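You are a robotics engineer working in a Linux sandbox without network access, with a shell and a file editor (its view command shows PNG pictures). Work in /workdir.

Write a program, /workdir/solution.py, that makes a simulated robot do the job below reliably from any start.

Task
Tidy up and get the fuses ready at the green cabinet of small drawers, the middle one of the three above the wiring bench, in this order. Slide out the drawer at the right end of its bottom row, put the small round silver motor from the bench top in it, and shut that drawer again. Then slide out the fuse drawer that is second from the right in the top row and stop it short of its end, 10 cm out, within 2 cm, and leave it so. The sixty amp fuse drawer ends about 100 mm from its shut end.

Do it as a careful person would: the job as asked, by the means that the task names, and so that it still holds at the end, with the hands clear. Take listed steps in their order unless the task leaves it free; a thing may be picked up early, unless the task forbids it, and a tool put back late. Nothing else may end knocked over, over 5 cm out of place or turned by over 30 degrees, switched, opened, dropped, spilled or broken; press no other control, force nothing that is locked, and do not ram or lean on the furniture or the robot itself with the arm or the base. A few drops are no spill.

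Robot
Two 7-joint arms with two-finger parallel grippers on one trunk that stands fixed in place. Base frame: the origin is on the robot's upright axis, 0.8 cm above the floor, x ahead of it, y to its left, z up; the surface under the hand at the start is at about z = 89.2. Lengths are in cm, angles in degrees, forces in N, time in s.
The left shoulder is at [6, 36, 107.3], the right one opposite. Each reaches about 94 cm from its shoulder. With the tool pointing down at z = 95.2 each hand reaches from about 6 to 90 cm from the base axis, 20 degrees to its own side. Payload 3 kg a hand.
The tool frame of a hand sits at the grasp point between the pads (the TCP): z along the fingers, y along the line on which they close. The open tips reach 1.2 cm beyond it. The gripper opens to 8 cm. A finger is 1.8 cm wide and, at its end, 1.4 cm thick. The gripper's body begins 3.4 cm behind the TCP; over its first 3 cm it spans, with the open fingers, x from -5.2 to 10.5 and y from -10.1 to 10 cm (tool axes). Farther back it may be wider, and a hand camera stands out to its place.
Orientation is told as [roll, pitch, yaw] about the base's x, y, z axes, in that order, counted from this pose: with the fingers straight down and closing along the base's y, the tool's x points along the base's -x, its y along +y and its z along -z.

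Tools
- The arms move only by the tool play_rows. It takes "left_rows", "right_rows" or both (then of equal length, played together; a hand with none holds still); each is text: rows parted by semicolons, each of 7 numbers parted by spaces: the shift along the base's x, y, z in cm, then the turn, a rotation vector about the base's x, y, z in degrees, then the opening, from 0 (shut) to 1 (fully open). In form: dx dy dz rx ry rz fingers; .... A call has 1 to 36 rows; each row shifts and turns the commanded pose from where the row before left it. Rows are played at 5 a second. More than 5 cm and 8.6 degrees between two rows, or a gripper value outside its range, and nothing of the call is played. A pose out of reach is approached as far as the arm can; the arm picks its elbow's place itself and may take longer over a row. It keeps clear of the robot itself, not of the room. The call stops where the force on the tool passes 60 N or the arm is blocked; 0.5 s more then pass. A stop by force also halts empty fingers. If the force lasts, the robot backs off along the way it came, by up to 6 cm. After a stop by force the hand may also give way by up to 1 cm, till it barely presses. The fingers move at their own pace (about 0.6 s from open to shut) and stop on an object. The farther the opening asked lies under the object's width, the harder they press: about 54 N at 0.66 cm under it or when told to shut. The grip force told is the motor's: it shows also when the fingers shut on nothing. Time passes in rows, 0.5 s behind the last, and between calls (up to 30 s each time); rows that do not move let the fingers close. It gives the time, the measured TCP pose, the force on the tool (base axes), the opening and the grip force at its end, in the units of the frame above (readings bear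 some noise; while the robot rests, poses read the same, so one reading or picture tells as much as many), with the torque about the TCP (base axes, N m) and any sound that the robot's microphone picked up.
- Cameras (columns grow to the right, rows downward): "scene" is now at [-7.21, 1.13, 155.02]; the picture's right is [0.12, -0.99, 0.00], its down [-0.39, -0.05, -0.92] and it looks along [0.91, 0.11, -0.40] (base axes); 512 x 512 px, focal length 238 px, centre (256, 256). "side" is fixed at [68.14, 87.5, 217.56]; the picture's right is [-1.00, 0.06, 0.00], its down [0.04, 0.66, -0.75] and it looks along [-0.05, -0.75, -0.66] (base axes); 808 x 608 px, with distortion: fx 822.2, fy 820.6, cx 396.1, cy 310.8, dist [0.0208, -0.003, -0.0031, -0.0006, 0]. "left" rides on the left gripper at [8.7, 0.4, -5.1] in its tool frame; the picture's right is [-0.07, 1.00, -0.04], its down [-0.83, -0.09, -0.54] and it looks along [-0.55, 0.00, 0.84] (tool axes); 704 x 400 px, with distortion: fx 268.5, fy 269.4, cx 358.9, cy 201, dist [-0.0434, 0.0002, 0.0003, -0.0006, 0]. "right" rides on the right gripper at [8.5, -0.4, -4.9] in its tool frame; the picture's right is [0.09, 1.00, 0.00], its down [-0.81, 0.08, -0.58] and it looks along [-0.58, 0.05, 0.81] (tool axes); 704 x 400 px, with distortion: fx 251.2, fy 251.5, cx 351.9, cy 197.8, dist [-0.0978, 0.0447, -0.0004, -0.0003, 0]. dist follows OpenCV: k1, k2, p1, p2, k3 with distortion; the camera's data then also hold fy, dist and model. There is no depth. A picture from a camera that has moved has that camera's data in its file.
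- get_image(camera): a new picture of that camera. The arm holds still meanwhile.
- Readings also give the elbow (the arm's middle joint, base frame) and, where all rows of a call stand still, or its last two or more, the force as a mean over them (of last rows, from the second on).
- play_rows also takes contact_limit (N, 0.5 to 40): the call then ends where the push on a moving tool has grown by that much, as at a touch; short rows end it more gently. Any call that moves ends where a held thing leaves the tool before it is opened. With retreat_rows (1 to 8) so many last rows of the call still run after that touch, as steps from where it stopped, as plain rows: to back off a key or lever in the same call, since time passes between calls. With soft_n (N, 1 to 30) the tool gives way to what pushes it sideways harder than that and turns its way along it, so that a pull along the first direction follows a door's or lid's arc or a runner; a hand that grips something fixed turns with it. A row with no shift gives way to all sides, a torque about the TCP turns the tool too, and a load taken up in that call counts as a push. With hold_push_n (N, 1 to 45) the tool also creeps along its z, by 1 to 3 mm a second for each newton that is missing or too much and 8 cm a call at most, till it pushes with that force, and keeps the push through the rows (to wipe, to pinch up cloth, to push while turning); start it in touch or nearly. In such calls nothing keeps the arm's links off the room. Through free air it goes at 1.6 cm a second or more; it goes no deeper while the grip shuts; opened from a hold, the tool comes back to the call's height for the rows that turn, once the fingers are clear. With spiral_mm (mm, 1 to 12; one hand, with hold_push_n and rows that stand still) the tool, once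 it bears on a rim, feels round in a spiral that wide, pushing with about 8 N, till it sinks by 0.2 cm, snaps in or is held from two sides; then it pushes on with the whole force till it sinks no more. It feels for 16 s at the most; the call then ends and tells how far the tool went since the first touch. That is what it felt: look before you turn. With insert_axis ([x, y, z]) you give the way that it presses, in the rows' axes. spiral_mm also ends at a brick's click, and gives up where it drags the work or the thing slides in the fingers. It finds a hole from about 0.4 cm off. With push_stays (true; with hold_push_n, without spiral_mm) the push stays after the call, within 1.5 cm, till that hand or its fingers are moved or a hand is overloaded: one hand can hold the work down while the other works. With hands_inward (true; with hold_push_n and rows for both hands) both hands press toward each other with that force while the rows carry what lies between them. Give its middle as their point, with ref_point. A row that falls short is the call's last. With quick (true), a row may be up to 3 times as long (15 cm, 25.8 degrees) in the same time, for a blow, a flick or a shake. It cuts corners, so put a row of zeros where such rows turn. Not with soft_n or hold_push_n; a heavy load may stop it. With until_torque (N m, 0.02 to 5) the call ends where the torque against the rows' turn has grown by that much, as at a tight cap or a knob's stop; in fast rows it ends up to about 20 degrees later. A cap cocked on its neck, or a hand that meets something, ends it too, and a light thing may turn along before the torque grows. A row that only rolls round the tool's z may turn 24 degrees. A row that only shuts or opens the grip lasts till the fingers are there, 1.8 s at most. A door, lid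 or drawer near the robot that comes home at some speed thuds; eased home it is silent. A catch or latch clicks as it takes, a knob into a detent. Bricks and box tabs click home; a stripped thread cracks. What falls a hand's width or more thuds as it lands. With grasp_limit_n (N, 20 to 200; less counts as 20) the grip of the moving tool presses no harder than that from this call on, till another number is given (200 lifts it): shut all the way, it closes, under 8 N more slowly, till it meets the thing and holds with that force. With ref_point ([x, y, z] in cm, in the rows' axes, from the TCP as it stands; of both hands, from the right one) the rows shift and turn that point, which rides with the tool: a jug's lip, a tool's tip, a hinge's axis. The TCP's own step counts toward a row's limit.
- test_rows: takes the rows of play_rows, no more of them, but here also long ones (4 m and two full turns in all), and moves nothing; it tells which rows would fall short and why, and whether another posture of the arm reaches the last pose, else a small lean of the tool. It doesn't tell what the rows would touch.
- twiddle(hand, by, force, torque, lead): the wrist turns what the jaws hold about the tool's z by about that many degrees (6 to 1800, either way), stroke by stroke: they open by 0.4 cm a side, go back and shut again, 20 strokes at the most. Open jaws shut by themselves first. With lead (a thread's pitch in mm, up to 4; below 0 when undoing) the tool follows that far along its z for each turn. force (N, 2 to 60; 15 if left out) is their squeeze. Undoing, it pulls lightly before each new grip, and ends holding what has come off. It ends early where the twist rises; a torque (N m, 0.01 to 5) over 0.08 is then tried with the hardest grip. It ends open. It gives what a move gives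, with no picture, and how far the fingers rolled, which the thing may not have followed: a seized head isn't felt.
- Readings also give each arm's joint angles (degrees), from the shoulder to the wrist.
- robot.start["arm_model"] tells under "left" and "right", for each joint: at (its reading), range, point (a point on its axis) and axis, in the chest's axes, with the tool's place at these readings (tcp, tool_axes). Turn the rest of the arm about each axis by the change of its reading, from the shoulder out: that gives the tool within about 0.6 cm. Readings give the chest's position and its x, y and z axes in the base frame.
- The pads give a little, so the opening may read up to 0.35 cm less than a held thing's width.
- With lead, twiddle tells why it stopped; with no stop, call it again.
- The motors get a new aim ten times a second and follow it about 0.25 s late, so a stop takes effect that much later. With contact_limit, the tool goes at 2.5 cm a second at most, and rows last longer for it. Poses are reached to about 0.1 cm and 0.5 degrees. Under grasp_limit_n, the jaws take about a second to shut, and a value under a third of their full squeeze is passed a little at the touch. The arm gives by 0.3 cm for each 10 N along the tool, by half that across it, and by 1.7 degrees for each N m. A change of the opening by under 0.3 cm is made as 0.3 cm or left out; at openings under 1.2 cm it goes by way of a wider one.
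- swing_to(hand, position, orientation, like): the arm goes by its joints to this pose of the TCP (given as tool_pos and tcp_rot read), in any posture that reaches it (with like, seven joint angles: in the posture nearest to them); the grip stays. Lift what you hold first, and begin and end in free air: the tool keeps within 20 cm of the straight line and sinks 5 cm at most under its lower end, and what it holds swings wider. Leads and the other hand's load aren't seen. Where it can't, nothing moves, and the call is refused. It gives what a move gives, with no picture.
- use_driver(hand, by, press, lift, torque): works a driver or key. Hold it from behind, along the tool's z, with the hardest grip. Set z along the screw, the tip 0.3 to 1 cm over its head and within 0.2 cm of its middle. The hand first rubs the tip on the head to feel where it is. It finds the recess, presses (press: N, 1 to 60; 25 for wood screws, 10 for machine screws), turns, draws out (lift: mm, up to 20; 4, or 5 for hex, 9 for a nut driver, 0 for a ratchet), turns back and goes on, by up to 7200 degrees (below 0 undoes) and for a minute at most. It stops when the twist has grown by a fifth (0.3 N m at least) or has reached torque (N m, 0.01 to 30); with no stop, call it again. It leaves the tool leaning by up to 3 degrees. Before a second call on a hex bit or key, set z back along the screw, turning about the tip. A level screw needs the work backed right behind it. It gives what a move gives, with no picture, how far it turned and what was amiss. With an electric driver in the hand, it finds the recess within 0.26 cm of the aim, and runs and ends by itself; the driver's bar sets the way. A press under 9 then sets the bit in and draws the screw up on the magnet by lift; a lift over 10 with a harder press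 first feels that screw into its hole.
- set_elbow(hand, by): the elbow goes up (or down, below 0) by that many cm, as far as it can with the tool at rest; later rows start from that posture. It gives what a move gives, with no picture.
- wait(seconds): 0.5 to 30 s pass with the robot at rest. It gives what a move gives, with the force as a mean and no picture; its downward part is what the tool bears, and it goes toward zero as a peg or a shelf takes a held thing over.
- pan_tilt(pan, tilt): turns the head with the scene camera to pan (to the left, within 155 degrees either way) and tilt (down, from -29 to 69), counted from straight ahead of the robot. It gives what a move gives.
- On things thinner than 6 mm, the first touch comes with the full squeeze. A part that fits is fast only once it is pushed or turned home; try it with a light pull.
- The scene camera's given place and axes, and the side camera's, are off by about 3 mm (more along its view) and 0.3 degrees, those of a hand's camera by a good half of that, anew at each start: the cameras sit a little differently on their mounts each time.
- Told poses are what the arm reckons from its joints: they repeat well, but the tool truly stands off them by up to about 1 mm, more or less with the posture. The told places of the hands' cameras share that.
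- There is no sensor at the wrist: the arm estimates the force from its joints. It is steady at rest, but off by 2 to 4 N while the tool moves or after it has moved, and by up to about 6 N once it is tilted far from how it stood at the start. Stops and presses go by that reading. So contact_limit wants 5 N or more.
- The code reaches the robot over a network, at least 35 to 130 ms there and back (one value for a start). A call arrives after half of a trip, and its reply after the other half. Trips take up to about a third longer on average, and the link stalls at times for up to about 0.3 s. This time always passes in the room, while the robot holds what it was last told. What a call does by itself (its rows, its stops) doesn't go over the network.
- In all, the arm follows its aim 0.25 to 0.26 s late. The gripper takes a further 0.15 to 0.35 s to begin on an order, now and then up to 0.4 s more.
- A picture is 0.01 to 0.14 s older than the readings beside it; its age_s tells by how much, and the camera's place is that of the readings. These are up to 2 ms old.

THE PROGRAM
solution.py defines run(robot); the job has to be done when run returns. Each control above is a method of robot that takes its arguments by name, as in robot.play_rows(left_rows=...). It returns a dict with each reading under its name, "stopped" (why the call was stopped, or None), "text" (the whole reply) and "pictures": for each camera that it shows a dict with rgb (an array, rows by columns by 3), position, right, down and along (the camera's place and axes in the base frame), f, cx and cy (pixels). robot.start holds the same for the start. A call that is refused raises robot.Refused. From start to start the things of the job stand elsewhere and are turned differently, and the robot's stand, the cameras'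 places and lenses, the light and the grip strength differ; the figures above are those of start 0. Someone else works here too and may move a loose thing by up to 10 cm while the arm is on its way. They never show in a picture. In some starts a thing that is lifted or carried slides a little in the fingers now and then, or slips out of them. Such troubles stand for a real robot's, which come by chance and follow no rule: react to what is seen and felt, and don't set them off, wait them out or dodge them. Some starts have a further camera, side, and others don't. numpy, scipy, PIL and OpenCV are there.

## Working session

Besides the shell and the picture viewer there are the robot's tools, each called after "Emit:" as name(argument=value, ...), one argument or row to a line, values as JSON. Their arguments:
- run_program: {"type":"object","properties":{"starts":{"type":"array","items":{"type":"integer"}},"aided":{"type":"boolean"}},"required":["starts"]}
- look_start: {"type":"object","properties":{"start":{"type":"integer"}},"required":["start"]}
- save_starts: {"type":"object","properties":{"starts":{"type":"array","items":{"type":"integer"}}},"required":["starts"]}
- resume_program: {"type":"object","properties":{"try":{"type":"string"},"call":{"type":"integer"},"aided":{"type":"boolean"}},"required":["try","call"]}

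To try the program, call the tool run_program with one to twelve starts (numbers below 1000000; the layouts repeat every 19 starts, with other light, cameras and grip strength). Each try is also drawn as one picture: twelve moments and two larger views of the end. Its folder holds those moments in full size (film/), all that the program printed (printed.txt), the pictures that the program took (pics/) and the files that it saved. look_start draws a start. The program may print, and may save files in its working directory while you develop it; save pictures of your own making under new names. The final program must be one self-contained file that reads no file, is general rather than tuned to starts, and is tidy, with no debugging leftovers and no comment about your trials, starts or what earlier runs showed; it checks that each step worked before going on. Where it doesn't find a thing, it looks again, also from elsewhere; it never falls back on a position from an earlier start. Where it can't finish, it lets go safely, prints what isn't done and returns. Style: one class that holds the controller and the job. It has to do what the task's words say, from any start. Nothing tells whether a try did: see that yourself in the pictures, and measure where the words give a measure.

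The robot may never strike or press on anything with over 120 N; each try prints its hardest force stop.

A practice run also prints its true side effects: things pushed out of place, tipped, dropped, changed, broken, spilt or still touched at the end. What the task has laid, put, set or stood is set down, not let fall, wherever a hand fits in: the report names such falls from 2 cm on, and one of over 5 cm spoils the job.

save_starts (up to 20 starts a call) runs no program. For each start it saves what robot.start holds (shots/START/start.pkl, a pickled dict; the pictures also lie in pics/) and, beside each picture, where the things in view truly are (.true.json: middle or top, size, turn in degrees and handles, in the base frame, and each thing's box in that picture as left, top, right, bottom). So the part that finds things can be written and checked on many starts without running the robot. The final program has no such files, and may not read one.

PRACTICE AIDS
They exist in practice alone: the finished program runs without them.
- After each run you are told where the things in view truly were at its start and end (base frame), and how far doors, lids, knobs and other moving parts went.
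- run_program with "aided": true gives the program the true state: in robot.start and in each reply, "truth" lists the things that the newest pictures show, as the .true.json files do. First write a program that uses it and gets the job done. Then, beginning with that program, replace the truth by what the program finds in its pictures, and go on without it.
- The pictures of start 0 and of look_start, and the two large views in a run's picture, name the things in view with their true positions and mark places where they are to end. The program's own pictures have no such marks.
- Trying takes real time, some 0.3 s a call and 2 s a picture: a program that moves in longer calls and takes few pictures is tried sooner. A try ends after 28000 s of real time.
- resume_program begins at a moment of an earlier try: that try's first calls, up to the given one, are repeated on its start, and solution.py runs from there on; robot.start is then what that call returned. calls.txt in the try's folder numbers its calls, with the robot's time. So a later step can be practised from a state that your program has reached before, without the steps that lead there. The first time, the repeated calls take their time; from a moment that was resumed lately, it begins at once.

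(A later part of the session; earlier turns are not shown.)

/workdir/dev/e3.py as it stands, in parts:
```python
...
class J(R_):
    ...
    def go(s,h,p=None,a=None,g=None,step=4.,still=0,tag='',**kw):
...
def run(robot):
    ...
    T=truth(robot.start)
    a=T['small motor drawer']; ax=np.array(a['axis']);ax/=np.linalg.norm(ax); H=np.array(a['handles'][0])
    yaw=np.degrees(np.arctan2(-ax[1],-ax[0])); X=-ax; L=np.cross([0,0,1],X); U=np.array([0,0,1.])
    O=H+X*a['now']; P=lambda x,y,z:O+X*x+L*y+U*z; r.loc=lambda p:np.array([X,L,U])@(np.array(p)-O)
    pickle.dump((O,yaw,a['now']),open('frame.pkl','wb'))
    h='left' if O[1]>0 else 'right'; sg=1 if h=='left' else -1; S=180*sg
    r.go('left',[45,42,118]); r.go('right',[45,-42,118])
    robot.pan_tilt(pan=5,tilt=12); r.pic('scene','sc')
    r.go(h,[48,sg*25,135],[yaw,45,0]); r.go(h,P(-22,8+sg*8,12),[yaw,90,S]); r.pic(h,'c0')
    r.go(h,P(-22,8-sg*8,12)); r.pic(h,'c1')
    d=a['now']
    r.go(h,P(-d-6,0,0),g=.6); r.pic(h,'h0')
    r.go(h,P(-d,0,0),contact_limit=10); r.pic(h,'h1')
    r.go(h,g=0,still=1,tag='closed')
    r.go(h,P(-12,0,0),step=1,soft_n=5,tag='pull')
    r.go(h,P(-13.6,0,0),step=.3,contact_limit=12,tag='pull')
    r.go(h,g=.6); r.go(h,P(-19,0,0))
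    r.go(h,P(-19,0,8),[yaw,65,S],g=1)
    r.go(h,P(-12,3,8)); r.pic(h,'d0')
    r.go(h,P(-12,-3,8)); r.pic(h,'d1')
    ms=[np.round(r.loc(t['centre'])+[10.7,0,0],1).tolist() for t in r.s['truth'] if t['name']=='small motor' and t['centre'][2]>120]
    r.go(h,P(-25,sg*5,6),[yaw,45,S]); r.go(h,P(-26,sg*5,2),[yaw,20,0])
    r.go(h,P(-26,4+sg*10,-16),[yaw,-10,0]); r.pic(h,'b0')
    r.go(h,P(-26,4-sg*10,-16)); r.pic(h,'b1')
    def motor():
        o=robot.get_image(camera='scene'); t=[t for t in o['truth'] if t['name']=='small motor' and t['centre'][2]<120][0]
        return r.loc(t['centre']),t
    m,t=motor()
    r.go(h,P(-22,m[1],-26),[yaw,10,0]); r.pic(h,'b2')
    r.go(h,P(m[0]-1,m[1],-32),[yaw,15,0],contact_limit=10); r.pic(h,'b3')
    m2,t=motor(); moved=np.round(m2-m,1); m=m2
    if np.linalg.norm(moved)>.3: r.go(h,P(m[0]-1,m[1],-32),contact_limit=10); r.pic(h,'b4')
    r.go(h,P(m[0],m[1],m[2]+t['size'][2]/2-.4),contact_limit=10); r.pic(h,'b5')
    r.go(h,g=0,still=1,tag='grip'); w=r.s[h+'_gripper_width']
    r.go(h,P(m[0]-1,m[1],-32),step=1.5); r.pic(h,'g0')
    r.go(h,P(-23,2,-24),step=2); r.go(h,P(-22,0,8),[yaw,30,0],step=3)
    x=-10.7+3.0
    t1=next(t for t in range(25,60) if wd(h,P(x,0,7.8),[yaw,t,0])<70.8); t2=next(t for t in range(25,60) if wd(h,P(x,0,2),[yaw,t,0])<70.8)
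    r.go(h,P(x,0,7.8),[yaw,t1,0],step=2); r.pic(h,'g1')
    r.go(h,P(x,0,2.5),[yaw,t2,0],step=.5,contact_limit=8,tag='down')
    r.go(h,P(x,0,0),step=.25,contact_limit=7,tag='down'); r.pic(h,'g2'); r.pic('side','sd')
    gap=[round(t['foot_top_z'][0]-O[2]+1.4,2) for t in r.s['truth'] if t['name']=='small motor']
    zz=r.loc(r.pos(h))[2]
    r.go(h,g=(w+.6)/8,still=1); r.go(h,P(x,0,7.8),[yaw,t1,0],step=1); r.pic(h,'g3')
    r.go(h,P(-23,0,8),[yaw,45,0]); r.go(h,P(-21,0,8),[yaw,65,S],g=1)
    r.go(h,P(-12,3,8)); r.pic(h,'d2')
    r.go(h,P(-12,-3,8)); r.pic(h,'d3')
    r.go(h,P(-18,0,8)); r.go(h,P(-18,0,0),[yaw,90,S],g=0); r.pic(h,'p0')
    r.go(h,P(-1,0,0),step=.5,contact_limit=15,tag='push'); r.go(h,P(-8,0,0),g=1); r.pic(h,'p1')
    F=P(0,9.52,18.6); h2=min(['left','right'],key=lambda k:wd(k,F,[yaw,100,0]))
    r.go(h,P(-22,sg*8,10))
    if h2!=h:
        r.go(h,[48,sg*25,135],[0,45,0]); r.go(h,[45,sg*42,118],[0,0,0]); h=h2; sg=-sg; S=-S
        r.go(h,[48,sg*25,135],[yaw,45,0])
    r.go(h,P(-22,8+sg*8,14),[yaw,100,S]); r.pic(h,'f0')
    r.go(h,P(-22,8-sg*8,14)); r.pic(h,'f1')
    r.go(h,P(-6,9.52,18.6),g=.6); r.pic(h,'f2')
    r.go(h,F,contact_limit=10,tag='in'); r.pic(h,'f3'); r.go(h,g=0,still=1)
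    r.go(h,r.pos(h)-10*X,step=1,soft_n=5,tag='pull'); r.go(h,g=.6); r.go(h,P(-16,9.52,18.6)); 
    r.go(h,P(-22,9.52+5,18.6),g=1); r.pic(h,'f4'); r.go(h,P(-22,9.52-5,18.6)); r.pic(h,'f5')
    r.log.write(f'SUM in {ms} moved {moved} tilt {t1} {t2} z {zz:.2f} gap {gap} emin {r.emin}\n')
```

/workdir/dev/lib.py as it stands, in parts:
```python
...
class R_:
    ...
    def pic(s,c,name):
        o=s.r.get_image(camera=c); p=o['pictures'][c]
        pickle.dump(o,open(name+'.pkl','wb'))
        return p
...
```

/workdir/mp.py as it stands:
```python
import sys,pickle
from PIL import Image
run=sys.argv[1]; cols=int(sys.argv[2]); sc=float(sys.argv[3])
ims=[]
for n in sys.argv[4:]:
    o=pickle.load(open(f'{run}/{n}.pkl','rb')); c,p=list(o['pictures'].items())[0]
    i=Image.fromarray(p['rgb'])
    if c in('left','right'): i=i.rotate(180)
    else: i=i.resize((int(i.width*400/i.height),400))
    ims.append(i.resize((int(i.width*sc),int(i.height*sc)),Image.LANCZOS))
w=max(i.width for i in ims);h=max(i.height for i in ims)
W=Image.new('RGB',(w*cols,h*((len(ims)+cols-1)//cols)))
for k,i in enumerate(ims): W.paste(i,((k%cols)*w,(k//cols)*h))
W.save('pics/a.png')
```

Emit:
run_program(
  starts=[4,7],
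  aided=true,
)

```text
start 4: the program ran to its end; ended at 132 s after 83 calls; force stops 0; side effects: none; picture: runs/004_start4/film.png
truly, at the start (base frame, cm): small motor drawer middle [89.9, -3.0, 130.6], slid to 0.0 (shut 0.0, open 13.3); small motor middle [67.5, -2.2, 91.6], turned -92.0 degrees; sixty amp fuse drawer middle [89.7, 6.5, 149.2], slid to 0.0 (shut 0.0, open 13.3); terminal strip middle [85.0, 34.8, 135.8], turned -98.0 degrees; copper lug drawer middle [88.9, 35.1, 130.6], slid to 0.0 (shut 0.0, open 13.3); terminal strip drawer middle [88.9, 35.1, 136.8], slid to 0.0 (shut 0.0, open 13.3); iron end cap drawer middle [90.7, -33.9, 130.6], slid to 0.0 (shut 0.0, open 13.3); heat sink drawer middle [89.1, 25.6, 130.6], slid to 0.0 (shut 0.0, open 13.3); red wire nut drawer middle [88.9, 35.1, 143.0], slid to -0.0 (shut 0.0, open 13.3); plastic coupling drawer middle [90.7, -33.9, 136.8], slid to 0.0 (shut 0.0, open 13.3); cable gland drawer middle [89.1, 25.6, 136.8], slid to 0.0 (shut 0.0, open 13.3); tap washer drawer middle [91.0, -43.4, 130.6], slid to 0.0 (shut 0.0, open 13.3); plastic end cap drawer middle [91.0, -43.4, 136.8], slid to 0.0 (shut 0.0, open 13.3); brass tee drawer middle [90.7, -33.9, 143.0], slid to 0.0 (shut 0.0, open 13.3); blue wire nut drawer middle [89.1, 25.6, 143.0], slid to 0.0 (shut 0.0, open 13.3); brass coupling drawer middle [91.0, -43.4, 143.0], slid to 0.0 (shut 0.0, open 13.3)
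truly, at the end (base frame, cm): small motor drawer middle [89.9, -3.0, 130.6], slid to -0.0 (shut 0.0, open 13.3); small motor middle [87.7, -3.1, 130.4], turned -95.0 degrees; small motor drawer compartment top [91.1, -3.0, 129.0], turned -88.0 degrees; sixty amp fuse drawer middle [79.6, 6.3, 149.2], slid to 10.01 (shut 0.0, open 13.3); water jug middle [38.3, -52.6, 97.7], turned -148.0 degrees; carburetor jet middle [54.2, -41.9, 92.2], turned -88.0 degrees; coil winder reset button middle [42.5, -16.2, 105.9], slid to -0.0 (shut 0.0, open 0.4); coil winder crank middle [45.7, -16.1, 102.1], turned to 0.0 degrees (shut 0.0, open 360.0); yellow wire nut drawer middle [89.9, -3.0, 149.2], slid to 0.0 (shut 0.0, open 13.3); wire spool middle [89.4, -0.1, 156.5], turned 37.0 degrees; relay drawer middle [89.9, -3.0, 143.0], slid to 0.0 (shut 0.0, open 13.3); capacitor drawer middle [89.7, 6.5, 143.0], slid to 0.0 (shut 0.0, open 13.3); relay middle [91.6, -1.9, 142.7], turned 80.0 degrees; dial knob drawer middle [89.9, -3.0, 136.8], slid to 0.0 (shut 0.0, open 13.3); ferrite ring drawer middle [89.7, 6.5, 136.8], slid to 0.0 (shut 0.0, open 13.3); forty amp fuse drawer middle [89.4, 16.0, 149.2], slid to 0.0 (shut 0.0, open 13.3)
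truly, parts that move: small motor drawer slides from 0 (shut) to 133 (open) mm: 0 at the start, 0 to 132.6 on the way, -0 at the end; sixty amp fuse drawer slides from 0 (shut) to 133 (open) mm: 0 at the start, 0 to 100.1 on the way, 100.1 at the end; copper lug drawer slides from 0 (shut) to 133 (open) mm: 0 at the start, 0 to 0 on the way, 0 at the end; terminal strip drawer slides from 0 (shut) to 133 (open) mm: 0 at the start, 0 to 0 on the way, 0 at the end; iron end cap drawer slides from 0 (shut) to 133 (open) mm: 0 at the start, 0 to 0 on the way, 0 at the end; heat sink drawer slides from 0 (shut) to 133 (open) mm: 0 at the start, 0 to 0 on the way, 0 at the end; red wire nut drawer slides from 0 (shut) to 133 (open) mm: -0 at the start, -0 to -0 on the way, -0 at the end; plastic coupling drawer slides from 0 (shut) to 133 (open) mm: 0 at the start, 0 to 0 on the way, 0 at the end

start 7: the program ran to its end; ended at 121 s after 80 calls; force stops 1, the hardest at 60 N; side effects: none; picture: runs/004_start7/film.png
truly, at the start (base frame, cm): small motor drawer middle [87.4, -12.8, 130.5], slid to 2.58 (shut 0.0, open 13.3); small motor middle [66.0, -6.1, 91.6], turned -107.0 degrees; sixty amp fuse drawer middle [91.0, -3.6, 149.1], slid to 0.0 (shut 0.0, open 13.3); iron end cap drawer middle [86.7, -43.9, 130.5], slid to 0.0 (shut 0.0, open 13.3); plastic coupling drawer middle [86.7, -43.9, 136.7], slid to 0.0 (shut 0.0, open 13.3); brass tee drawer middle [86.7, -43.9, 142.9], slid to -0.0 (shut 0.0, open 13.3); tap washer drawer middle [85.7, -53.3, 130.5], slid to 0.0 (shut 0.0, open 13.3); plastic end cap drawer middle [85.7, -53.3, 136.7], slid to 0.0 (shut 0.0, open 13.3); coil winder crank middle [44.4, -20.3, 102.0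], turned to 0.0 degrees (shut 0.0, open 360.0); brass coupling drawer middle [85.7, -53.3, 142.9], slid to 0.0 (shut 0.0, open 13.3); copper elbow drawer middle [86.7, -43.9, 149.1], slid to 0.0 (shut 0.0, open 13.3); copper tee drawer middle [85.7, -53.3, 149.1], slid to -0.0 (shut 0.0, open 13.3); thread tape drawer middle [84.7, -62.8, 130.5], slid to 0.0 (shut 0.0, open 13.3); copper lug drawer middle [94.0, 24.8, 130.5], slid to 0.0 (shut 0.0, open 13.3); iron elbow drawer middle [84.7, -62.8, 136.7], slid to 0.0 (shut 0.0, open 13.3); terminal strip drawer middle [94.0, 24.8, 136.7], slid to 0.0 (shut 0.0, open 13.3)
truly, at the end (base frame, cm): small motor drawer middle [90.0, -13.1, 130.5], slid to -0.0 (shut 0.0, open 13.3); small motor middle [65.0, -6.6, 91.6], turned -110.0 degrees; small motor drawer compartment top [91.2, -13.2, 128.9], turned -96.0 degrees; sixty amp fuse drawer middle [81.1, -2.6, 149.1], slid to 9.9 (shut 0.0, open 13.3); yellow wire nut drawer middle [90.0, -13.1, 149.1], slid to 0.0 (shut 0.0, open 13.3); heat-shrink sleeve middle [42.9, 62.6, 95.1], slid to 0.0 (shut 0.0, open 8.6); relay drawer middle [90.0, -13.1, 142.9], slid to 0.0 (shut 0.0, open 13.3); wire splice middle [42.4, 58.3, 93.2], turned -96.0 degrees; capacitor drawer middle [91.0, -3.6, 142.9], slid to 0.0 (shut 0.0, open 13.3); supply connector middle [42.7, 24.2, 91.8], turned -91.0 degrees; relay middle [91.2, -13.5, 142.6], turned 51.0 degrees; dial knob drawer middle [90.0, -13.1, 136.7], slid to 0.0 (shut 0.0, open 13.3); ferrite ring drawer middle [91.0, -3.6, 136.7], slid to 0.0 (shut 0.0, open 13.3); forty amp fuse drawer middle [92.0, 5.8, 149.1], slid to 0.0 (shut 0.0, open 13.3); dial knob middle [91.3, -11.1, 136.0], turned 27.0 degrees; grey wire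 nut drawer middle [92.0, 5.8, 142.9], slid to 0.0 (shut 0.0, open 13.3)
truly, parts that move: small motor drawer slides from 0 (shut) to 133 (open) mm: 25.8 at the start, -0 to 132.6 on the way, -0 at the end; sixty amp fuse drawer slides from 0 (shut) to 133 (open) mm: 0 at the start, 0 to 99 on the way, 99 at the end; iron end cap drawer slides from 0 (shut) to 133 (open) mm: 0 at the start, 0 to 0 on the way, 0 at the end; plastic coupling drawer slides from 0 (shut) to 133 (open) mm: 0 at the start, 0 to 0 on the way, 0 at the end; brass tee drawer slides from 0 (shut) to 133 (open) mm: -0 at the start, -0 to -0 on the way, -0 at the end; tap washer drawer slides from 0 (shut) to 133 (open) mm: 0 at the start, 0 to 0 on the way, 0 at the end; plastic end cap drawer slides from 0 (shut) to 133 (open) mm: 0 at the start, 0 to 0 on the way, 0 at the end; coil winder crank turns from 0 (shut) to 360 (open) degrees: 0 at the start, 0 to 0 on the way, 0 at the end
```

```bash
cd /workdir; sed -n '14,24p;$p' runs/004_start7/log.txt | tr -s ' '; echo; sed -n '18,31p;$p' runs/004_start4/log.txt | tr -s ' '; grep -h '^in' runs/004_start7/log.txt
```

```text
 right t33.4 [-12.05 3.07 7.96] [ -6.34019175 65. -180. ] err 0.10 F [-1.5, 1.1, -0.6] w 7.98 0.0 q [1, 2, 27, 92, -56, 39, -114] e 139 
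 right t35.5 [-12. -2.89 8.01] [ -6.34019175 65. -180. ] err 0.11 F [-2.1, 0.4, 0.1] w 7.98 0.0 q [-1, -4, 22, 100, -50, 31, -120] e 139 
 right t37.8 [-24.95 -5.19 6. ] [ -6.34019175 45. -180. ] err 0.20 F [-0.3, 2.2, -0.6] w 7.98 0.1 q [7, -22, 17, 113, -20, 49, -140] e 140 
 right t44.4 [-26.05 -5.06 2.14] [-6.34019175 20. 0. ] err 0.16 F [1.0, -0.1, -1.5] w 7.98 0.1 q [-21, -17, 39, 101, 3, 74, 25] e 139 
 right t46.2 [-26. -6.02 -16.05] [ -6.34019175 -10. 0. ] err 0.06 F [-0.3, -0.5, -0.5] w 7.98 0.1 q [-19, 0, 40, 105, 4, 83, 26] e 139 
 right t48.2 [-26.02 14.1 -16. ] [ -6.34019175 -10. 0. ] err 0.10 F [0.8, -2.1, -0.1] w 7.98 0.1 q [3, 29, 45, 74, -13, 90, 53] e 132 
 right t50.3 [-21.99 4.26 -26. ] [-6.34019175 10. 0. ] err 0.07 F [0.7, 1.0, 1.0] w 7.98 0.0 q [-8, 13, 41, 111, -18, 51, 48] e 137 
 right t54.2 [-17.12 4.38 -32.04] [-6.34019175 15. 0. ] err 0.07 F [-0.5, 0.3, -0.8] w 7.98 0.0 q [-5, 24, 36, 108, -32, 44, 56] e 133 
 right t57.4 [-16.19 4.32 -37.52] [-6.34019175 15. 0. ] err 0.09 F [-0.6, 0.3, 0.5] w 7.98 0.1 q [-2, 29, 32, 107, -38, 39, 59] e 131 
grip right t59.1 [-16.17 4.32 -37.52] [-6.34019175 15. 0. ] err 0.02 F [1.3, -1.0, -0.3] w 2.48 28.7 q [-2, 30, 32, 107, -37, 39, 59] e 131 
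 right t60.6 [-17.12 4.25 -32.1 ] [-6.34019175 15. 0. ] err 0.13 F [-0.1, 1.5, 0.6] w 0.0 22.6 q [-4, 23, 35, 108, -32, 43, 56] e 134 stopped in row 4 (right hand): the held thing left the tool; the commanded pose is now the
SUM in [[7.6, 0.3, 0.1], [12.4, 0.1, 0.1]] moved [0. 0. 0.] tilt 31 25 z 1.06 gap [np.float64(-38.8), np.float64(-0.0), np.float64(-0.0)] emin 125.9

 right t44.2 [-26.09 -5.9 -15.99] [ 1.718358 -10. 0. ] err 0.13 F [-0.5, 0.5, -0.7] w 7.98 0.1 q [-26, 9, 56, 99, -3, 84, 29] e 138 
 right t45.9 [-25.94 13.93 -16.08] [ 1.718358 -10. 0. ] err 0.12 F [1.2, 0.3, 0.1] w 7.98 0.0 q [9, 37, 50, 66, -19, 94, 52] e 129 
 right t47.8 [-22.01 1.42 -25.92] [ 1.718358 10. 0. ] err 0.08 F [0.2, -0.4, -0.5] w 7.98 0.1 q [-14, 17, 51, 109, -24, 52, 46] e 136 
 right t52.2 [-14.83 1.43 -32.03] [ 1.718358 15. 0. ] err 0.04 F [0.0, 0.2, -2.4] w 7.98 0.1 q [-7, 31, 43, 100, -39, 47, 52] e 131 
 right t55.3 [-13.85 1.38 -37.69] [ 1.718358 15. 0. ] err 0.04 F [0.2, -1.5, -0.3] w 7.98 0.0 q [-3, 37, 38, 99, -43, 43, 55] e 129 
grip right t57.0 [-13.86 1.37 -37.67] [ 1.718358 15. 0. ] err 0.02 F [0.9, -1.1, -1.0] w 2.7 28.8 q [-3, 37, 38, 99, -43, 43, 54] e 129 
 right t58.3 [-14.87 1.39 -31.99] [ 1.718358 15. 0. ] err 0.03 F [-0.3, 0.4, -1.4] w 2.7 28.7 q [-7, 31, 43, 101, -39, 47, 52] e 131 
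 right t60.4 [-23.08 2.02 -24.04] [ 1.718358 15. 0. ] err 0.09 F [0.7, 0.6, -1.4] w 2.7 29.3 q [-15, 12, 52, 113, -24, 49, 48] e 137 
 right t63.3 [-21.94 0.05 7.93] [ 1.718358 30. 0. ] err 0.10 F [1.9, 0.7, -1.4] w 2.7 29.0 q [-14, 1, 51, 80, -18, 73, 36] e 139 
 right t65.5 [-7.8 0.06 7.91] [ 1.718358 37. 0. ] err 0.16 F [1.3, 0.4, -2.8] w 2.7 28.6 q [5, 33, 48, 44, -47, 79, 35] e 131 
down right t68.4 [-7.55 -0.16 2.45] [ 1.718358 28. 0. ] err 0.23 F [0.6, 0.3, -2.0] w 2.7 29.0 q [5, 36, 48, 45, -43, 83, 35] e 130 
down right t70.2 [-7.67 -0.06 1.47] [ 1.718358 28. 0. ] err 1.47 F [3.1, 0.5, -1.2] w 2.7 28.8 q [3, 34, 48, 49, -42, 81, 36] e 130 stopped in row 6 (right hand): the force on the tool changed by as much as was asked; the 
 right t71.9 [-7.69 -0.04 1.51] [ 1.718358 28. 0. ] err 0.05 F [1.8, 2.2, -1.9] w 3.27 0.0 q [3, 34, 48, 49, -42, 81, 36] e 130 
 right t73.9 [-7.73 0.1 7.72] [ 1.718358 37. 0. ] err 0.13 F [0.9, 0.5, -2.5] w 3.27 0.0 q [6, 32, 46, 45, -46, 78, 35] e 131 
SUM in [[7.7, 0.4, 0.1], [12.5, 0.1, 0.1]] moved [0. 0. 0.] tilt 37 28 z 1.47 gap [np.float64(0.2), np.float64(0.1), np.float64(0.1)] emin 128.6
in right t110.0 [-1.000e-02  9.550e+00  1.864e+01] [  -6.34019175  100.         -180.        ] err 0.05 F [-2.3, -1.2, -0.2] w 4.81 0.0 q [9, 44, 44, 36, -116, 40, -103] e 126 
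```

View /workdir/runs/004_start7/film.png

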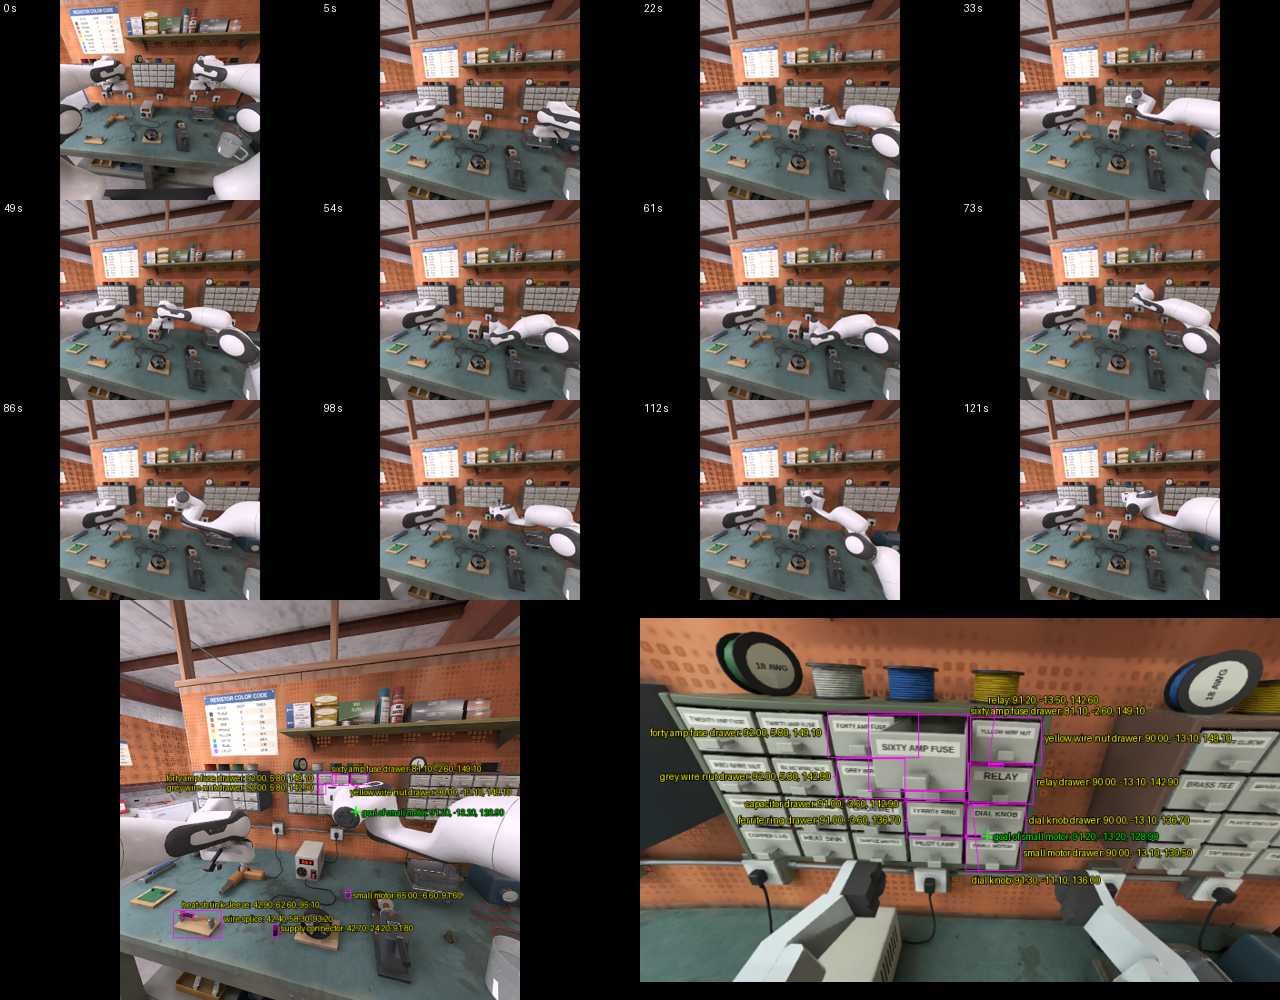

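```bash
cd /workdir; grep -n -B1 'stopped' runs/004_start7/log.txt | tr -s ' ' | cut -c1-230; grep -h push runs/004_start4/log.txt | tr -s ' '; python3 mp.py runs/004_start4 2 1 c0 h0 d0 d2 b3 g1
```

```text
23-grip right t59.1 [-16.17 4.32 -37.52] [-6.34019175 15. 0. ] err 0.02 F [1.3, -1.0, -0.3] w 2.48 28.7 q [-2, 30, 32, 107, -37, 39, 59] e 131 
24: right t60.6 [-17.12 4.25 -32.1 ] [-6.34019175 15. 0. ] err 0.13 F [-0.1, 1.5, 0.6] w 0.0 22.6 q [-4, 23, 35, 108, -32, 43, 56] e 134 stopped in row 4 (right hand): the held thing left the tool; the commanded pose is now the
--
28-down right t70.8 [-7.7 0. 2.47] [-6.34019175 25. 0. ] err 0.03 F [0.0, 0.8, -0.2] w 0.0 22.6 q [-1, 27, 39, 54, -33, 82, 36] e 132 
29:down right t73.1 [-7.69 -0. 1.06] [-6.34019175 25. 0. ] err 1.06 F [2.3, 1.2, 2.5] w 0.0 23.2 q [-3, 26, 39, 59, -31, 80, 37] e 133 stopped in row 8 (right hand): the force on the tool changed by as much as was asked; the 
--
37- right t90.9 [-1.796e+01 -2.000e-02 1.000e-02] [ -6.34019175 90. -180. ] err 0.04 F [-1.8, 1.2, -0.1] w 0.0 22.2 q [-5, -11, 32, 118, -112, 35, -55] e 140 
38:push right t98.4 [-1.83 0.12 0.12] [ -6.34019175 90. -180. ] err 0.85 F [-1.1, 1.2, 1.0] w 0.0 0.0 q [-5, 17, 30, 89, -119, 34, -64] e 135 stopped in row 34 (right hand): the force on the tool passed its limit at 60 N (the read
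push right t96.1 [-1.72 -0.05 0.03] [ 1.718358 90. -180. ] err 0.72 F [-5.0, 3.0, -4.1] w 0.0 23.3 q [-6, 25, 41, 81, -123, 34, -69] e 133 stopped in row 34 (right hand): the force on the tool changed by as much as was asked; the
```

View /workdir/pics/a.png

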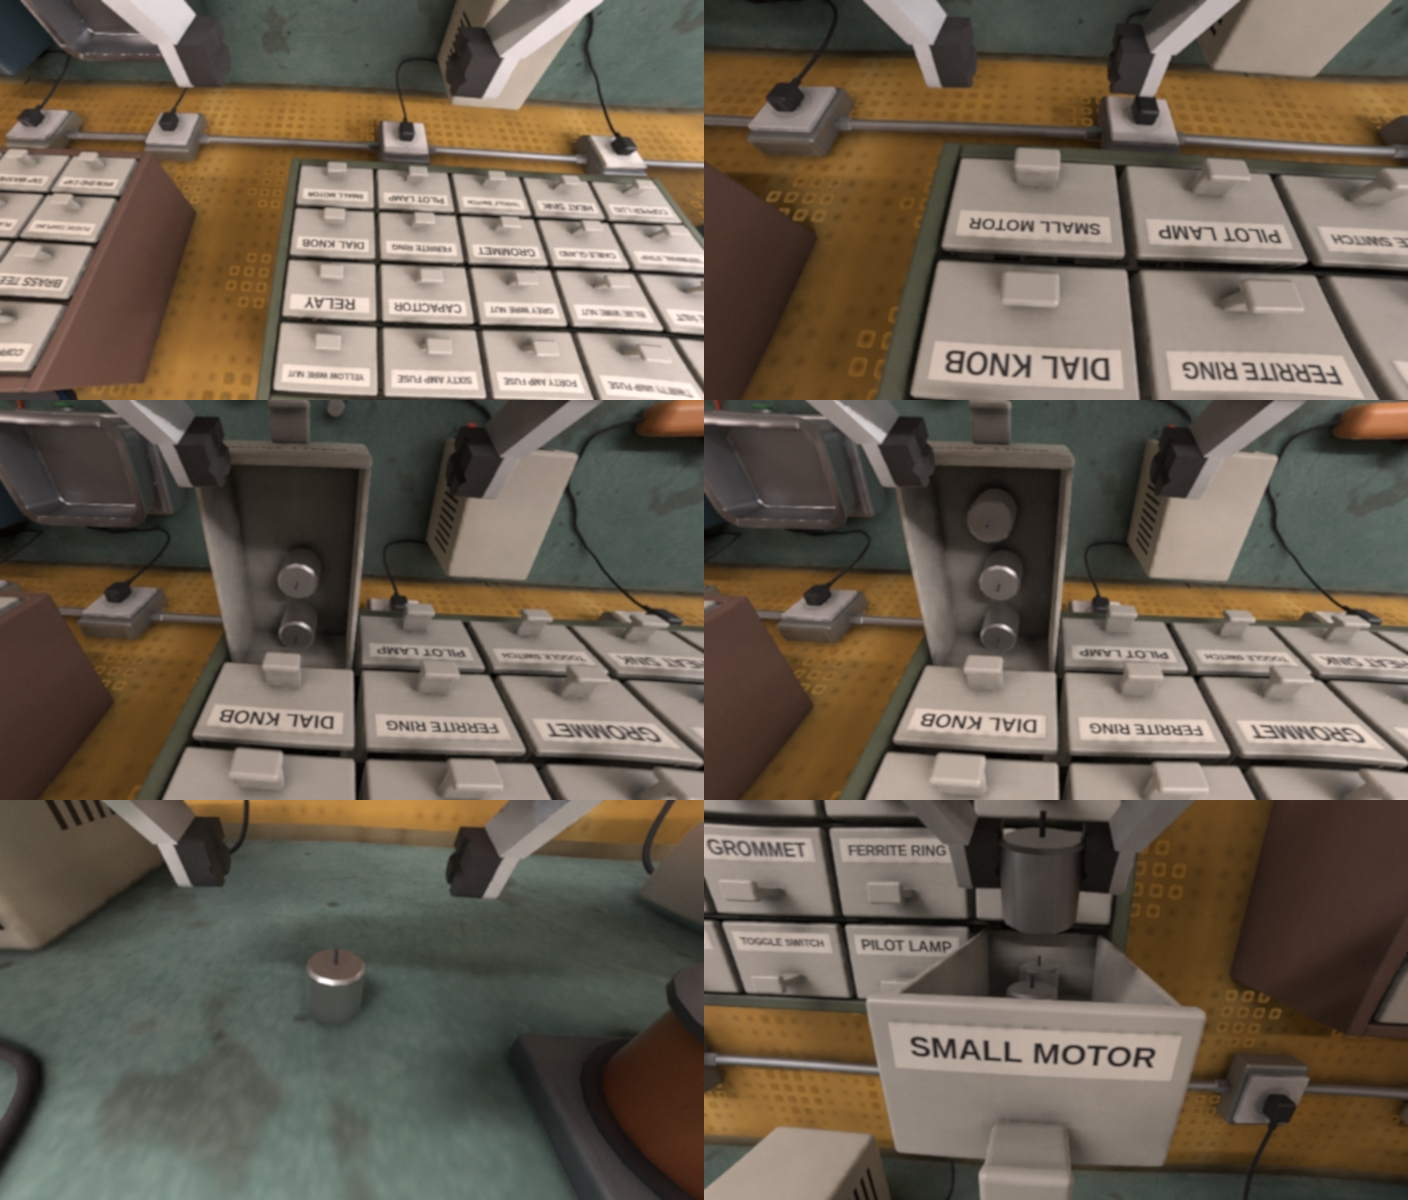

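```bash
cd /workdir
python3 - <<'E'
s=open('/workdir/dev/e3.py').read()
s=s.replace("r.go(h,P(-22,8+sg*8,12),[yaw,90,S]); r.pic(h,'c0')","r.go(h,P(-22,10+sg*8,12),[yaw,105,S]); r.pic(h,'c0')").replace("r.go(h,P(-22,8-sg*8,12)); r.pic(h,'c1')","r.go(h,P(-22,10-sg*8,12)); r.pic(h,'c1')")
s=s.replace("r.go(h,P(-d-6,0,0),g=.6); r.pic(h,'h0')","r.go(h,P(-d-9,4,0),[yaw,100,S]); r.pic(h,'h2'); r.go(h,P(-d-9,-4,0)); r.pic(h,'h3'); r.go(h,P(-d-4,0,0),[yaw,90,S],g=.6); r.pic(h,'h0')")
s=s.replace("step=.3,contact_limit=12","step=.15,contact_limit=12")
s=s.replace("""    r.go(h,P(-26,4+sg*10,-16),[yaw,-10,0]); r.pic(h,'b0')
    r.go(h,P(-26,4-sg*10,-16)); r.pic(h,'b1')
""","""    r.go(h,P(-30,4+sg*18,-8),[yaw,-12,0]); r.pic(h,'a0')
    r.go(h,P(-30,4-sg*12,-8)); r.pic(h,'a1')
    r.go(h,P(-25,4-sg*10,-18),[yaw,-10,0]); r.pic(h,'b1')
    r.go(h,P(-25,4+sg*10,-18)); r.pic(h,'b0')
""")
s=s.replace("""    r.go(h,P(-23,2,-24),step=2)""","""    slips=0
    while r.s[h+'_gripper_width']<1 and slips<3:
        slips+=1; m,t=motor(); r.log.write(f"SLIP {np.round(m,1)} {t['tilt']}\\n")
        r.go(h,P(m[0]-1,m[1],-32),g=1,still=3); r.pic(h,'s%d'%slips)
        r.go(h,P(m[0],m[1],m[2]+t['size'][2]/2-.4),contact_limit=10)
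        r.go(h,g=0,still=1,tag='grip'); w=r.s[h+'_gripper_width']
        r.go(h,P(m[0],m[1],-32),step=.5)
    r.go(h,P(-23,2,-24),step=2)""")
s=s.replace("r.go(h,P(m[0]-1,m[1],-32),step=1.5); r.pic(h,'g0')","r.go(h,P(m[0],m[1],-32),step=1.); r.pic(h,'g0')")
s=s.replace("step=.25,contact_limit=7","step=.15,contact_limit=7")
s=s.replace("r.go(h,P(-1,0,0),step=.5,contact_limit=15,tag='push')","r.go(h,P(-2.6,0,0),step=.5,contact_limit=15,tag='push'); r.go(h,P(-1,0,0),step=.1,contact_limit=15,tag='push')")
s=s.replace("gap=[round(t['foot_top_z'][0]-O[2]+1.4,2)","gap=[round(float(t['foot_top_z'][0]-O[2]+1.4),2)").replace("emin {r.emin}","emin {r.emin} slips {slips}")
open('/workdir/dev/e3.py','w').write(s)
E
cat dev/lib.py dev/e3.py > solution.py
```

```text
(no output)
```

Emit:
run_program(
  starts=[0,2,3,5,6,8,9,10,11,12,13,14],
  aided=true,
)

```text
start 0: the program ran to its end; ended at 147 s after 92 calls; force stops 0; side effects: none; picture: runs/005_start0/film.png
truly, at the start (base frame, cm): small motor drawer middle [89.4, -6.7, 129.6], slid to 0.0 (shut 0.0, open 13.3); small motor middle [65.2, -1.4, 90.7], turned -80.0 degrees; sixty amp fuse drawer middle [89.9, 2.9, 148.2], slid to 0.0 (shut 0.0, open 13.3); iron end cap drawer middle [87.9, -37.5, 129.6], slid to 0.0 (shut 0.0, open 13.3); plastic coupling drawer middle [87.9, -37.5, 135.8], slid to 0.0 (shut 0.0, open 13.3); tap washer drawer middle [87.5, -47.0, 129.6], slid to 0.0 (shut 0.0, open 13.3); plastic end cap drawer middle [87.5, -47.0, 135.8], slid to 0.0 (shut 0.0, open 13.3); brass tee drawer middle [87.9, -37.5, 142.0], slid to 0.0 (shut 0.0, open 13.3); brass coupling drawer middle [87.5, -47.0, 142.0], slid to 0.0 (shut 0.0, open 13.3); copper lug drawer middle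 [91.3, 31.4, 129.6], slid to 0.0 (shut 0.0, open 13.3); terminal strip drawer middle [91.3, 31.4, 135.8], slid to 0.0 (shut 0.0, open 13.3); copper elbow drawer middle [87.9, -37.5, 148.2], slid to 0.0 (shut 0.0, open 13.3); thread tape drawer middle [87.0, -56.6, 129.6], slid to 0.0 (shut 0.0, open 13.3); red wire nut drawer middle [91.3, 31.4, 142.0], slid to 0.0 (shut 0.0, open 13.3); heat sink drawer middle [90.8, 21.9, 129.6], slid to 0.0 (shut 0.0, open 13.3); iron elbow drawer middle [87.0, -56.6, 135.8], slid to 0.0 (shut 0.0, open 13.3)
truly, at the end (base frame, cm): small motor drawer middle [89.4, -6.7, 129.6], slid to -0.0 (shut 0.0, open 13.3); small motor middle [86.7, -6.5, 129.5], turned -80.0 degrees; sixty amp fuse drawer middle [79.9, 3.3, 148.2], slid to 10.05 (shut 0.0, open 13.3); water jug middle [31.6, -50.1, 96.7], turned -153.0 degrees; carburetor jet middle [48.2, -40.6, 91.2], turned -93.0 degrees; coil winder reset button middle [41.1, -16.3, 104.9], slid to -0.0 (shut 0.0, open 0.4); wire spool middle [88.4, -4.0, 155.6], turned 8.0 degrees; coil winder crank middle [44.4, -16.4, 101.1], turned to 0.0 degrees (shut 0.0, open 360.0); yellow wire nut drawer middle [89.4, -6.7, 148.2], slid to 0.0 (shut 0.0, open 13.3); relay drawer middle [89.4, -6.7, 142.0], slid to -0.0 (shut 0.0, open 13.3); capacitor drawer middle [89.9, 2.9, 142.0], slid to 0.0 (shut 0.0, open 13.3); relay middle [90.7, -6.9, 141.7], turned 54.0 degrees; ultrasonic bath start button middle [65.3, -50.0, 93.2], slid to -0.0 (shut 0.0, open 0.4); dial knob drawer middle [89.4, -6.7, 135.8], slid to 0.0 (shut 0.0, open 13.3); ferrite ring drawer middle [89.9, 2.9, 135.8], slid to 0.0 (shut 0.0, open 13.3); forty amp fuse drawer middle [90.4, 12.4, 148.2], slid to 0.0 (shut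 0.0, open 13.3)
truly, parts that move: small motor drawer slides from 0 (shut) to 133 (open) mm: 0 at the start, 0 to 132.6 on the way, -0 at the end; sixty amp fuse drawer slides from 0 (shut) to 133 (open) mm: 0 at the start, 0 to 100.5 on the way, 100.5 at the end; iron end cap drawer slides from 0 (shut) to 133 (open) mm: 0 at the start, 0 to 0 on the way, 0 at the end; plastic coupling drawer slides from 0 (shut) to 133 (open) mm: 0 at the start, 0 to 0 on the way, 0 at the end; tap washer drawer slides from 0 (shut) to 133 (open) mm: 0 at the start, 0 to 0 on the way, 0 at the end; plastic end cap drawer slides from 0 (shut) to 133 (open) mm: 0 at the start, 0 to 0 on the way, 0 at the end; brass tee drawer slides from 0 (shut) to 133 (open) mm: 0 at the start, 0 to 0 on the way, 0 at the end; brass coupling drawer slides from 0 (shut) to 133 (open) mm: 0 at the start, 0 to 0 on the way, 0 at the end

start 2: the program ran to its end; ended at 144 s after 92 calls; force stops 0; side effects: none; picture: runs/005_start2/film.png
truly, at the start (base frame, cm): small motor drawer middle [86.4, -6.2, 130.4], slid to 0.0 (shut 0.0, open 13.3); small motor middle [64.4, -3.1, 91.6], turned -109.0 degrees; sixty amp fuse drawer middle [87.1, 3.3, 149.0], slid to 0.0 (shut 0.0, open 13.3); iron end cap drawer middle [84.0, -37.0, 130.4], slid to 0.0 (shut 0.0, open 13.3); plastic coupling drawer middle [84.0, -37.0, 136.6], slid to 0.0 (shut 0.0, open 13.3); tap washer drawer middle [83.2, -46.5, 130.4], slid to 0.0 (shut 0.0, open 13.3); plastic end cap drawer middle [83.2, -46.5, 136.6], slid to 0.0 (shut 0.0, open 13.3); brass tee drawer middle [84.0, -37.0, 142.8], slid to 0.0 (shut 0.0, open 13.3); brass coupling drawer middle [83.2, -46.5, 142.8], slid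 to -0.0 (shut 0.0, open 13.3); thread tape drawer middle [82.5, -56.0, 130.4], slid to 0.0 (shut 0.0, open 13.3); copper lug drawer middle [89.4, 31.8, 130.4], slid to 0.0 (shut 0.0, open 13.3); copper elbow drawer middle [84.0, -37.0, 149.0], slid to 0.0 (shut 0.0, open 13.3); iron elbow drawer middle [82.5, -56.0, 136.6], slid to 0.0 (shut 0.0, open 13.3); terminal strip drawer middle [89.4, 31.8, 136.6], slid to 0.0 (shut 0.0, open 13.3); copper tee drawer middle [83.2, -46.5, 149.0], slid to -0.0 (shut 0.0, open 13.3); heat sink drawer middle [88.6, 22.3, 130.4], slid to 0.0 (shut 0.0, open 13.3)
truly, at the end (base frame, cm): small motor drawer middle [86.4, -6.2, 130.4], slid to -0.0 (shut 0.0, open 13.3); small motor middle [84.0, -6.0, 130.4], turned -109.0 degrees; sixty amp fuse drawer middle [77.1, 4.1, 149.0], slid to 10.08 (shut 0.0, open 13.3); carburetor jet middle [46.7, -41.5, 92.0], turned -94.0 degrees; water jug middle [29.9, -50.4, 97.5], turned -154.0 degrees; ultrasonic bath start button middle [61.0, -48.8, 94.0], slid to -0.0 (shut 0.0, open 0.4); yellow wire nut drawer middle [86.4, -6.2, 149.0], slid to 0.0 (shut 0.0, open 13.3); coil winder reset button middle [37.8, -14.4, 105.8], slid to -0.0 (shut 0.0, open 0.4); relay drawer middle [86.4, -6.2, 142.8], slid to 0.0 (shut 0.0, open 13.3); capacitor drawer middle [87.1, 3.3, 142.8], slid to 0.0 (shut 0.0, open 13.3); wire spool middle [86.6, -5.3, 156.6], turned -39.0 degrees; coil winder crank middle [41.1, -14.6, 102.0], turned to 0.0 degrees (shut 0.0, open 360.0); relay middle [87.6, -6.5, 142.5], turned 52.0 degrees; dial knob drawer middle [86.4, -6.2, 136.6], slid to 0.0 (shut 0.0, open 13.3); ferrite ring drawer middle [87.1, 3.3, 136.6], slid to 0.0 (shut 0.0, open 13.3); forty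 amp fuse drawer middle [87.9, 12.8, 149.0], slid to 0.0 (shut 0.0, open 13.3)
truly, parts that move: small motor drawer slides from 0 (shut) to 133 (open) mm: 0 at the start, 0 to 132.6 on the way, -0 at the end; sixty amp fuse drawer slides from 0 (shut) to 133 (open) mm: 0 at the start, 0 to 100.9 on the way, 100.8 at the end; iron end cap drawer slides from 0 (shut) to 133 (open) mm: 0 at the start, 0 to 0 on the way, 0 at the end; plastic coupling drawer slides from 0 (shut) to 133 (open) mm: 0 at the start, 0 to 0 on the way, 0 at the end; tap washer drawer slides from 0 (shut) to 133 (open) mm: 0 at the start, 0 to 0 on the way, 0 at the end; plastic end cap drawer slides from 0 (shut) to 133 (open) mm: 0 at the start, 0 to 0 on the way, 0 at the end; brass tee drawer slides from 0 (shut) to 133 (open) mm: 0 at the start, 0 to 0 on the way, 0 at the end; brass coupling drawer slides from 0 (shut) to 133 (open) mm: -0 at the start, -0 to -0 on the way, -0 at the end

start 3: the program ran to its end; ended at 125 s after 89 calls; force stops 0; side effects: none; picture: runs/005_start3/film.png
truly, at the start (base frame, cm): small motor drawer middle [85.5, 5.0, 131.2], slid to 2.63 (shut 0.0, open 13.3); small motor middle [60.9, 10.8, 92.3], turned -103.0 degrees; small motor drawer compartment top [86.7, 4.9, 129.6], turned -95.0 degrees; sixty amp fuse drawer middle [89.0, 14.3, 149.8], slid to 0.0 (shut 0.0, open 13.3); tap washer drawer middle [84.7, -35.5, 131.2], slid to 0.0 (shut 0.0, open 13.3); thread tape drawer middle [83.9, -45.0, 131.2], slid to 0.0 (shut 0.0, open 13.3); plastic end cap drawer middle [84.7, -35.5, 137.4], slid to 0.0 (shut 0.0, open 13.3); iron elbow drawer middle [83.9, -45.0, 137.4], slid to 0.0 (shut 0.0, open 13.3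); iron end cap drawer middle [85.5, -26.0, 131.2], slid to 0.0 (shut 0.0, open 13.3); brass coupling drawer middle [84.7, -35.5, 143.6], slid to 0.0 (shut 0.0, open 13.3); plastic coupling drawer middle [85.5, -26.0, 137.4], slid to 0.0 (shut 0.0, open 13.3); brass end cap drawer middle [83.9, -45.0, 143.6], slid to 0.0 (shut 0.0, open 13.3); flare nut drawer middle [83.1, -54.4, 131.2], slid to 0.0 (shut 0.0, open 13.3); iron tee drawer middle [83.1, -54.4, 137.4], slid to 0.0 (shut 0.0, open 13.3); brass tee drawer middle [85.5, -26.0, 143.6], slid to 0.0 (shut 0.0, open 13.3); heat sink drawer middle [90.6, 33.3, 131.2], slid to 0.0 (shut 0.0, open 13.3)
truly, at the end (base frame, cm): small motor drawer middle [88.1, 4.8, 131.2], slid to -0.0 (shut 0.0, open 13.3); small motor middle [85.6, 5.1, 131.1], turned -105.0 degrees; sixty amp fuse drawer middle [79.2, 15.1, 149.8], slid to 9.83 (shut 0.0, open 13.3); sixty amp fuse middle [80.3, 13.7, 148.6], turned 91.0 degrees; water jug middle [28.0, -36.4, 98.3], turned -155.0 degrees; relay middle [85.0, 7.0, 143.3], turned 92.0 degrees; capacitor middle [85.8, 14.3, 143.7], turned 118.0 degrees; ultrasonic bath start button middle [62.4, -37.6, 94.8], slid to -0.0 (shut 0.0, open 0.4); carburetor jet middle [45.0, -27.6, 92.8], turned -95.0 degrees; red charger clamp middle [42.9, -57.5, 92.5], turned -95.0 degrees; yellow wire nut drawer middle [88.1, 4.8, 149.8], slid to 0.0 (shut 0.0, open 13.3); relay drawer middle [88.1, 4.8, 143.6], slid to -0.0 (shut 0.0, open 13.3); ferrite ring middle [86.6, 14.5, 136.4], turned -90.0 degrees; capacitor drawer middle [89.0, 14.3, 143.6], slid to 0.0 (shut 0.0, open 13.3); capacitor middle [89.5, 13.8, 143.7], turned 92.0 degrees; red charger clamp lead middle [55.9, -56.2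, 91.2]
truly, parts that move: small motor drawer slides from 0 (shut) to 133 (open) mm: 26.3 at the start, -0 to 132.6 on the way, -0 at the end; sixty amp fuse drawer slides from 0 (shut) to 133 (open) mm: 0 at the start, 0 to 98.3 on the way, 98.3 at the end; tap washer drawer slides from 0 (shut) to 133 (open) mm: 0 at the start, 0 to 0 on the way, 0 at the end; thread tape drawer slides from 0 (shut) to 133 (open) mm: 0 at the start, 0 to 0 on the way, 0 at the end; plastic end cap drawer slides from 0 (shut) to 133 (open) mm: 0 at the start, 0 to 0 on the way, 0 at the end; iron elbow drawer slides from 0 (shut) to 133 (open) mm: 0 at the start, 0 to 0 on the way, 0 at the end; iron end cap drawer slides from 0 (shut) to 133 (open) mm: 0 at the start, 0 to 0 on the way, 0 at the end; brass coupling drawer slides from 0 (shut) to 133 (open) mm: 0 at the start, 0 to 0 on the way, 0 at the end

start 5: the program ran to its end; ended at 140 s after 92 calls; force stops 0; side effects: none; picture: runs/005_start5/film.png
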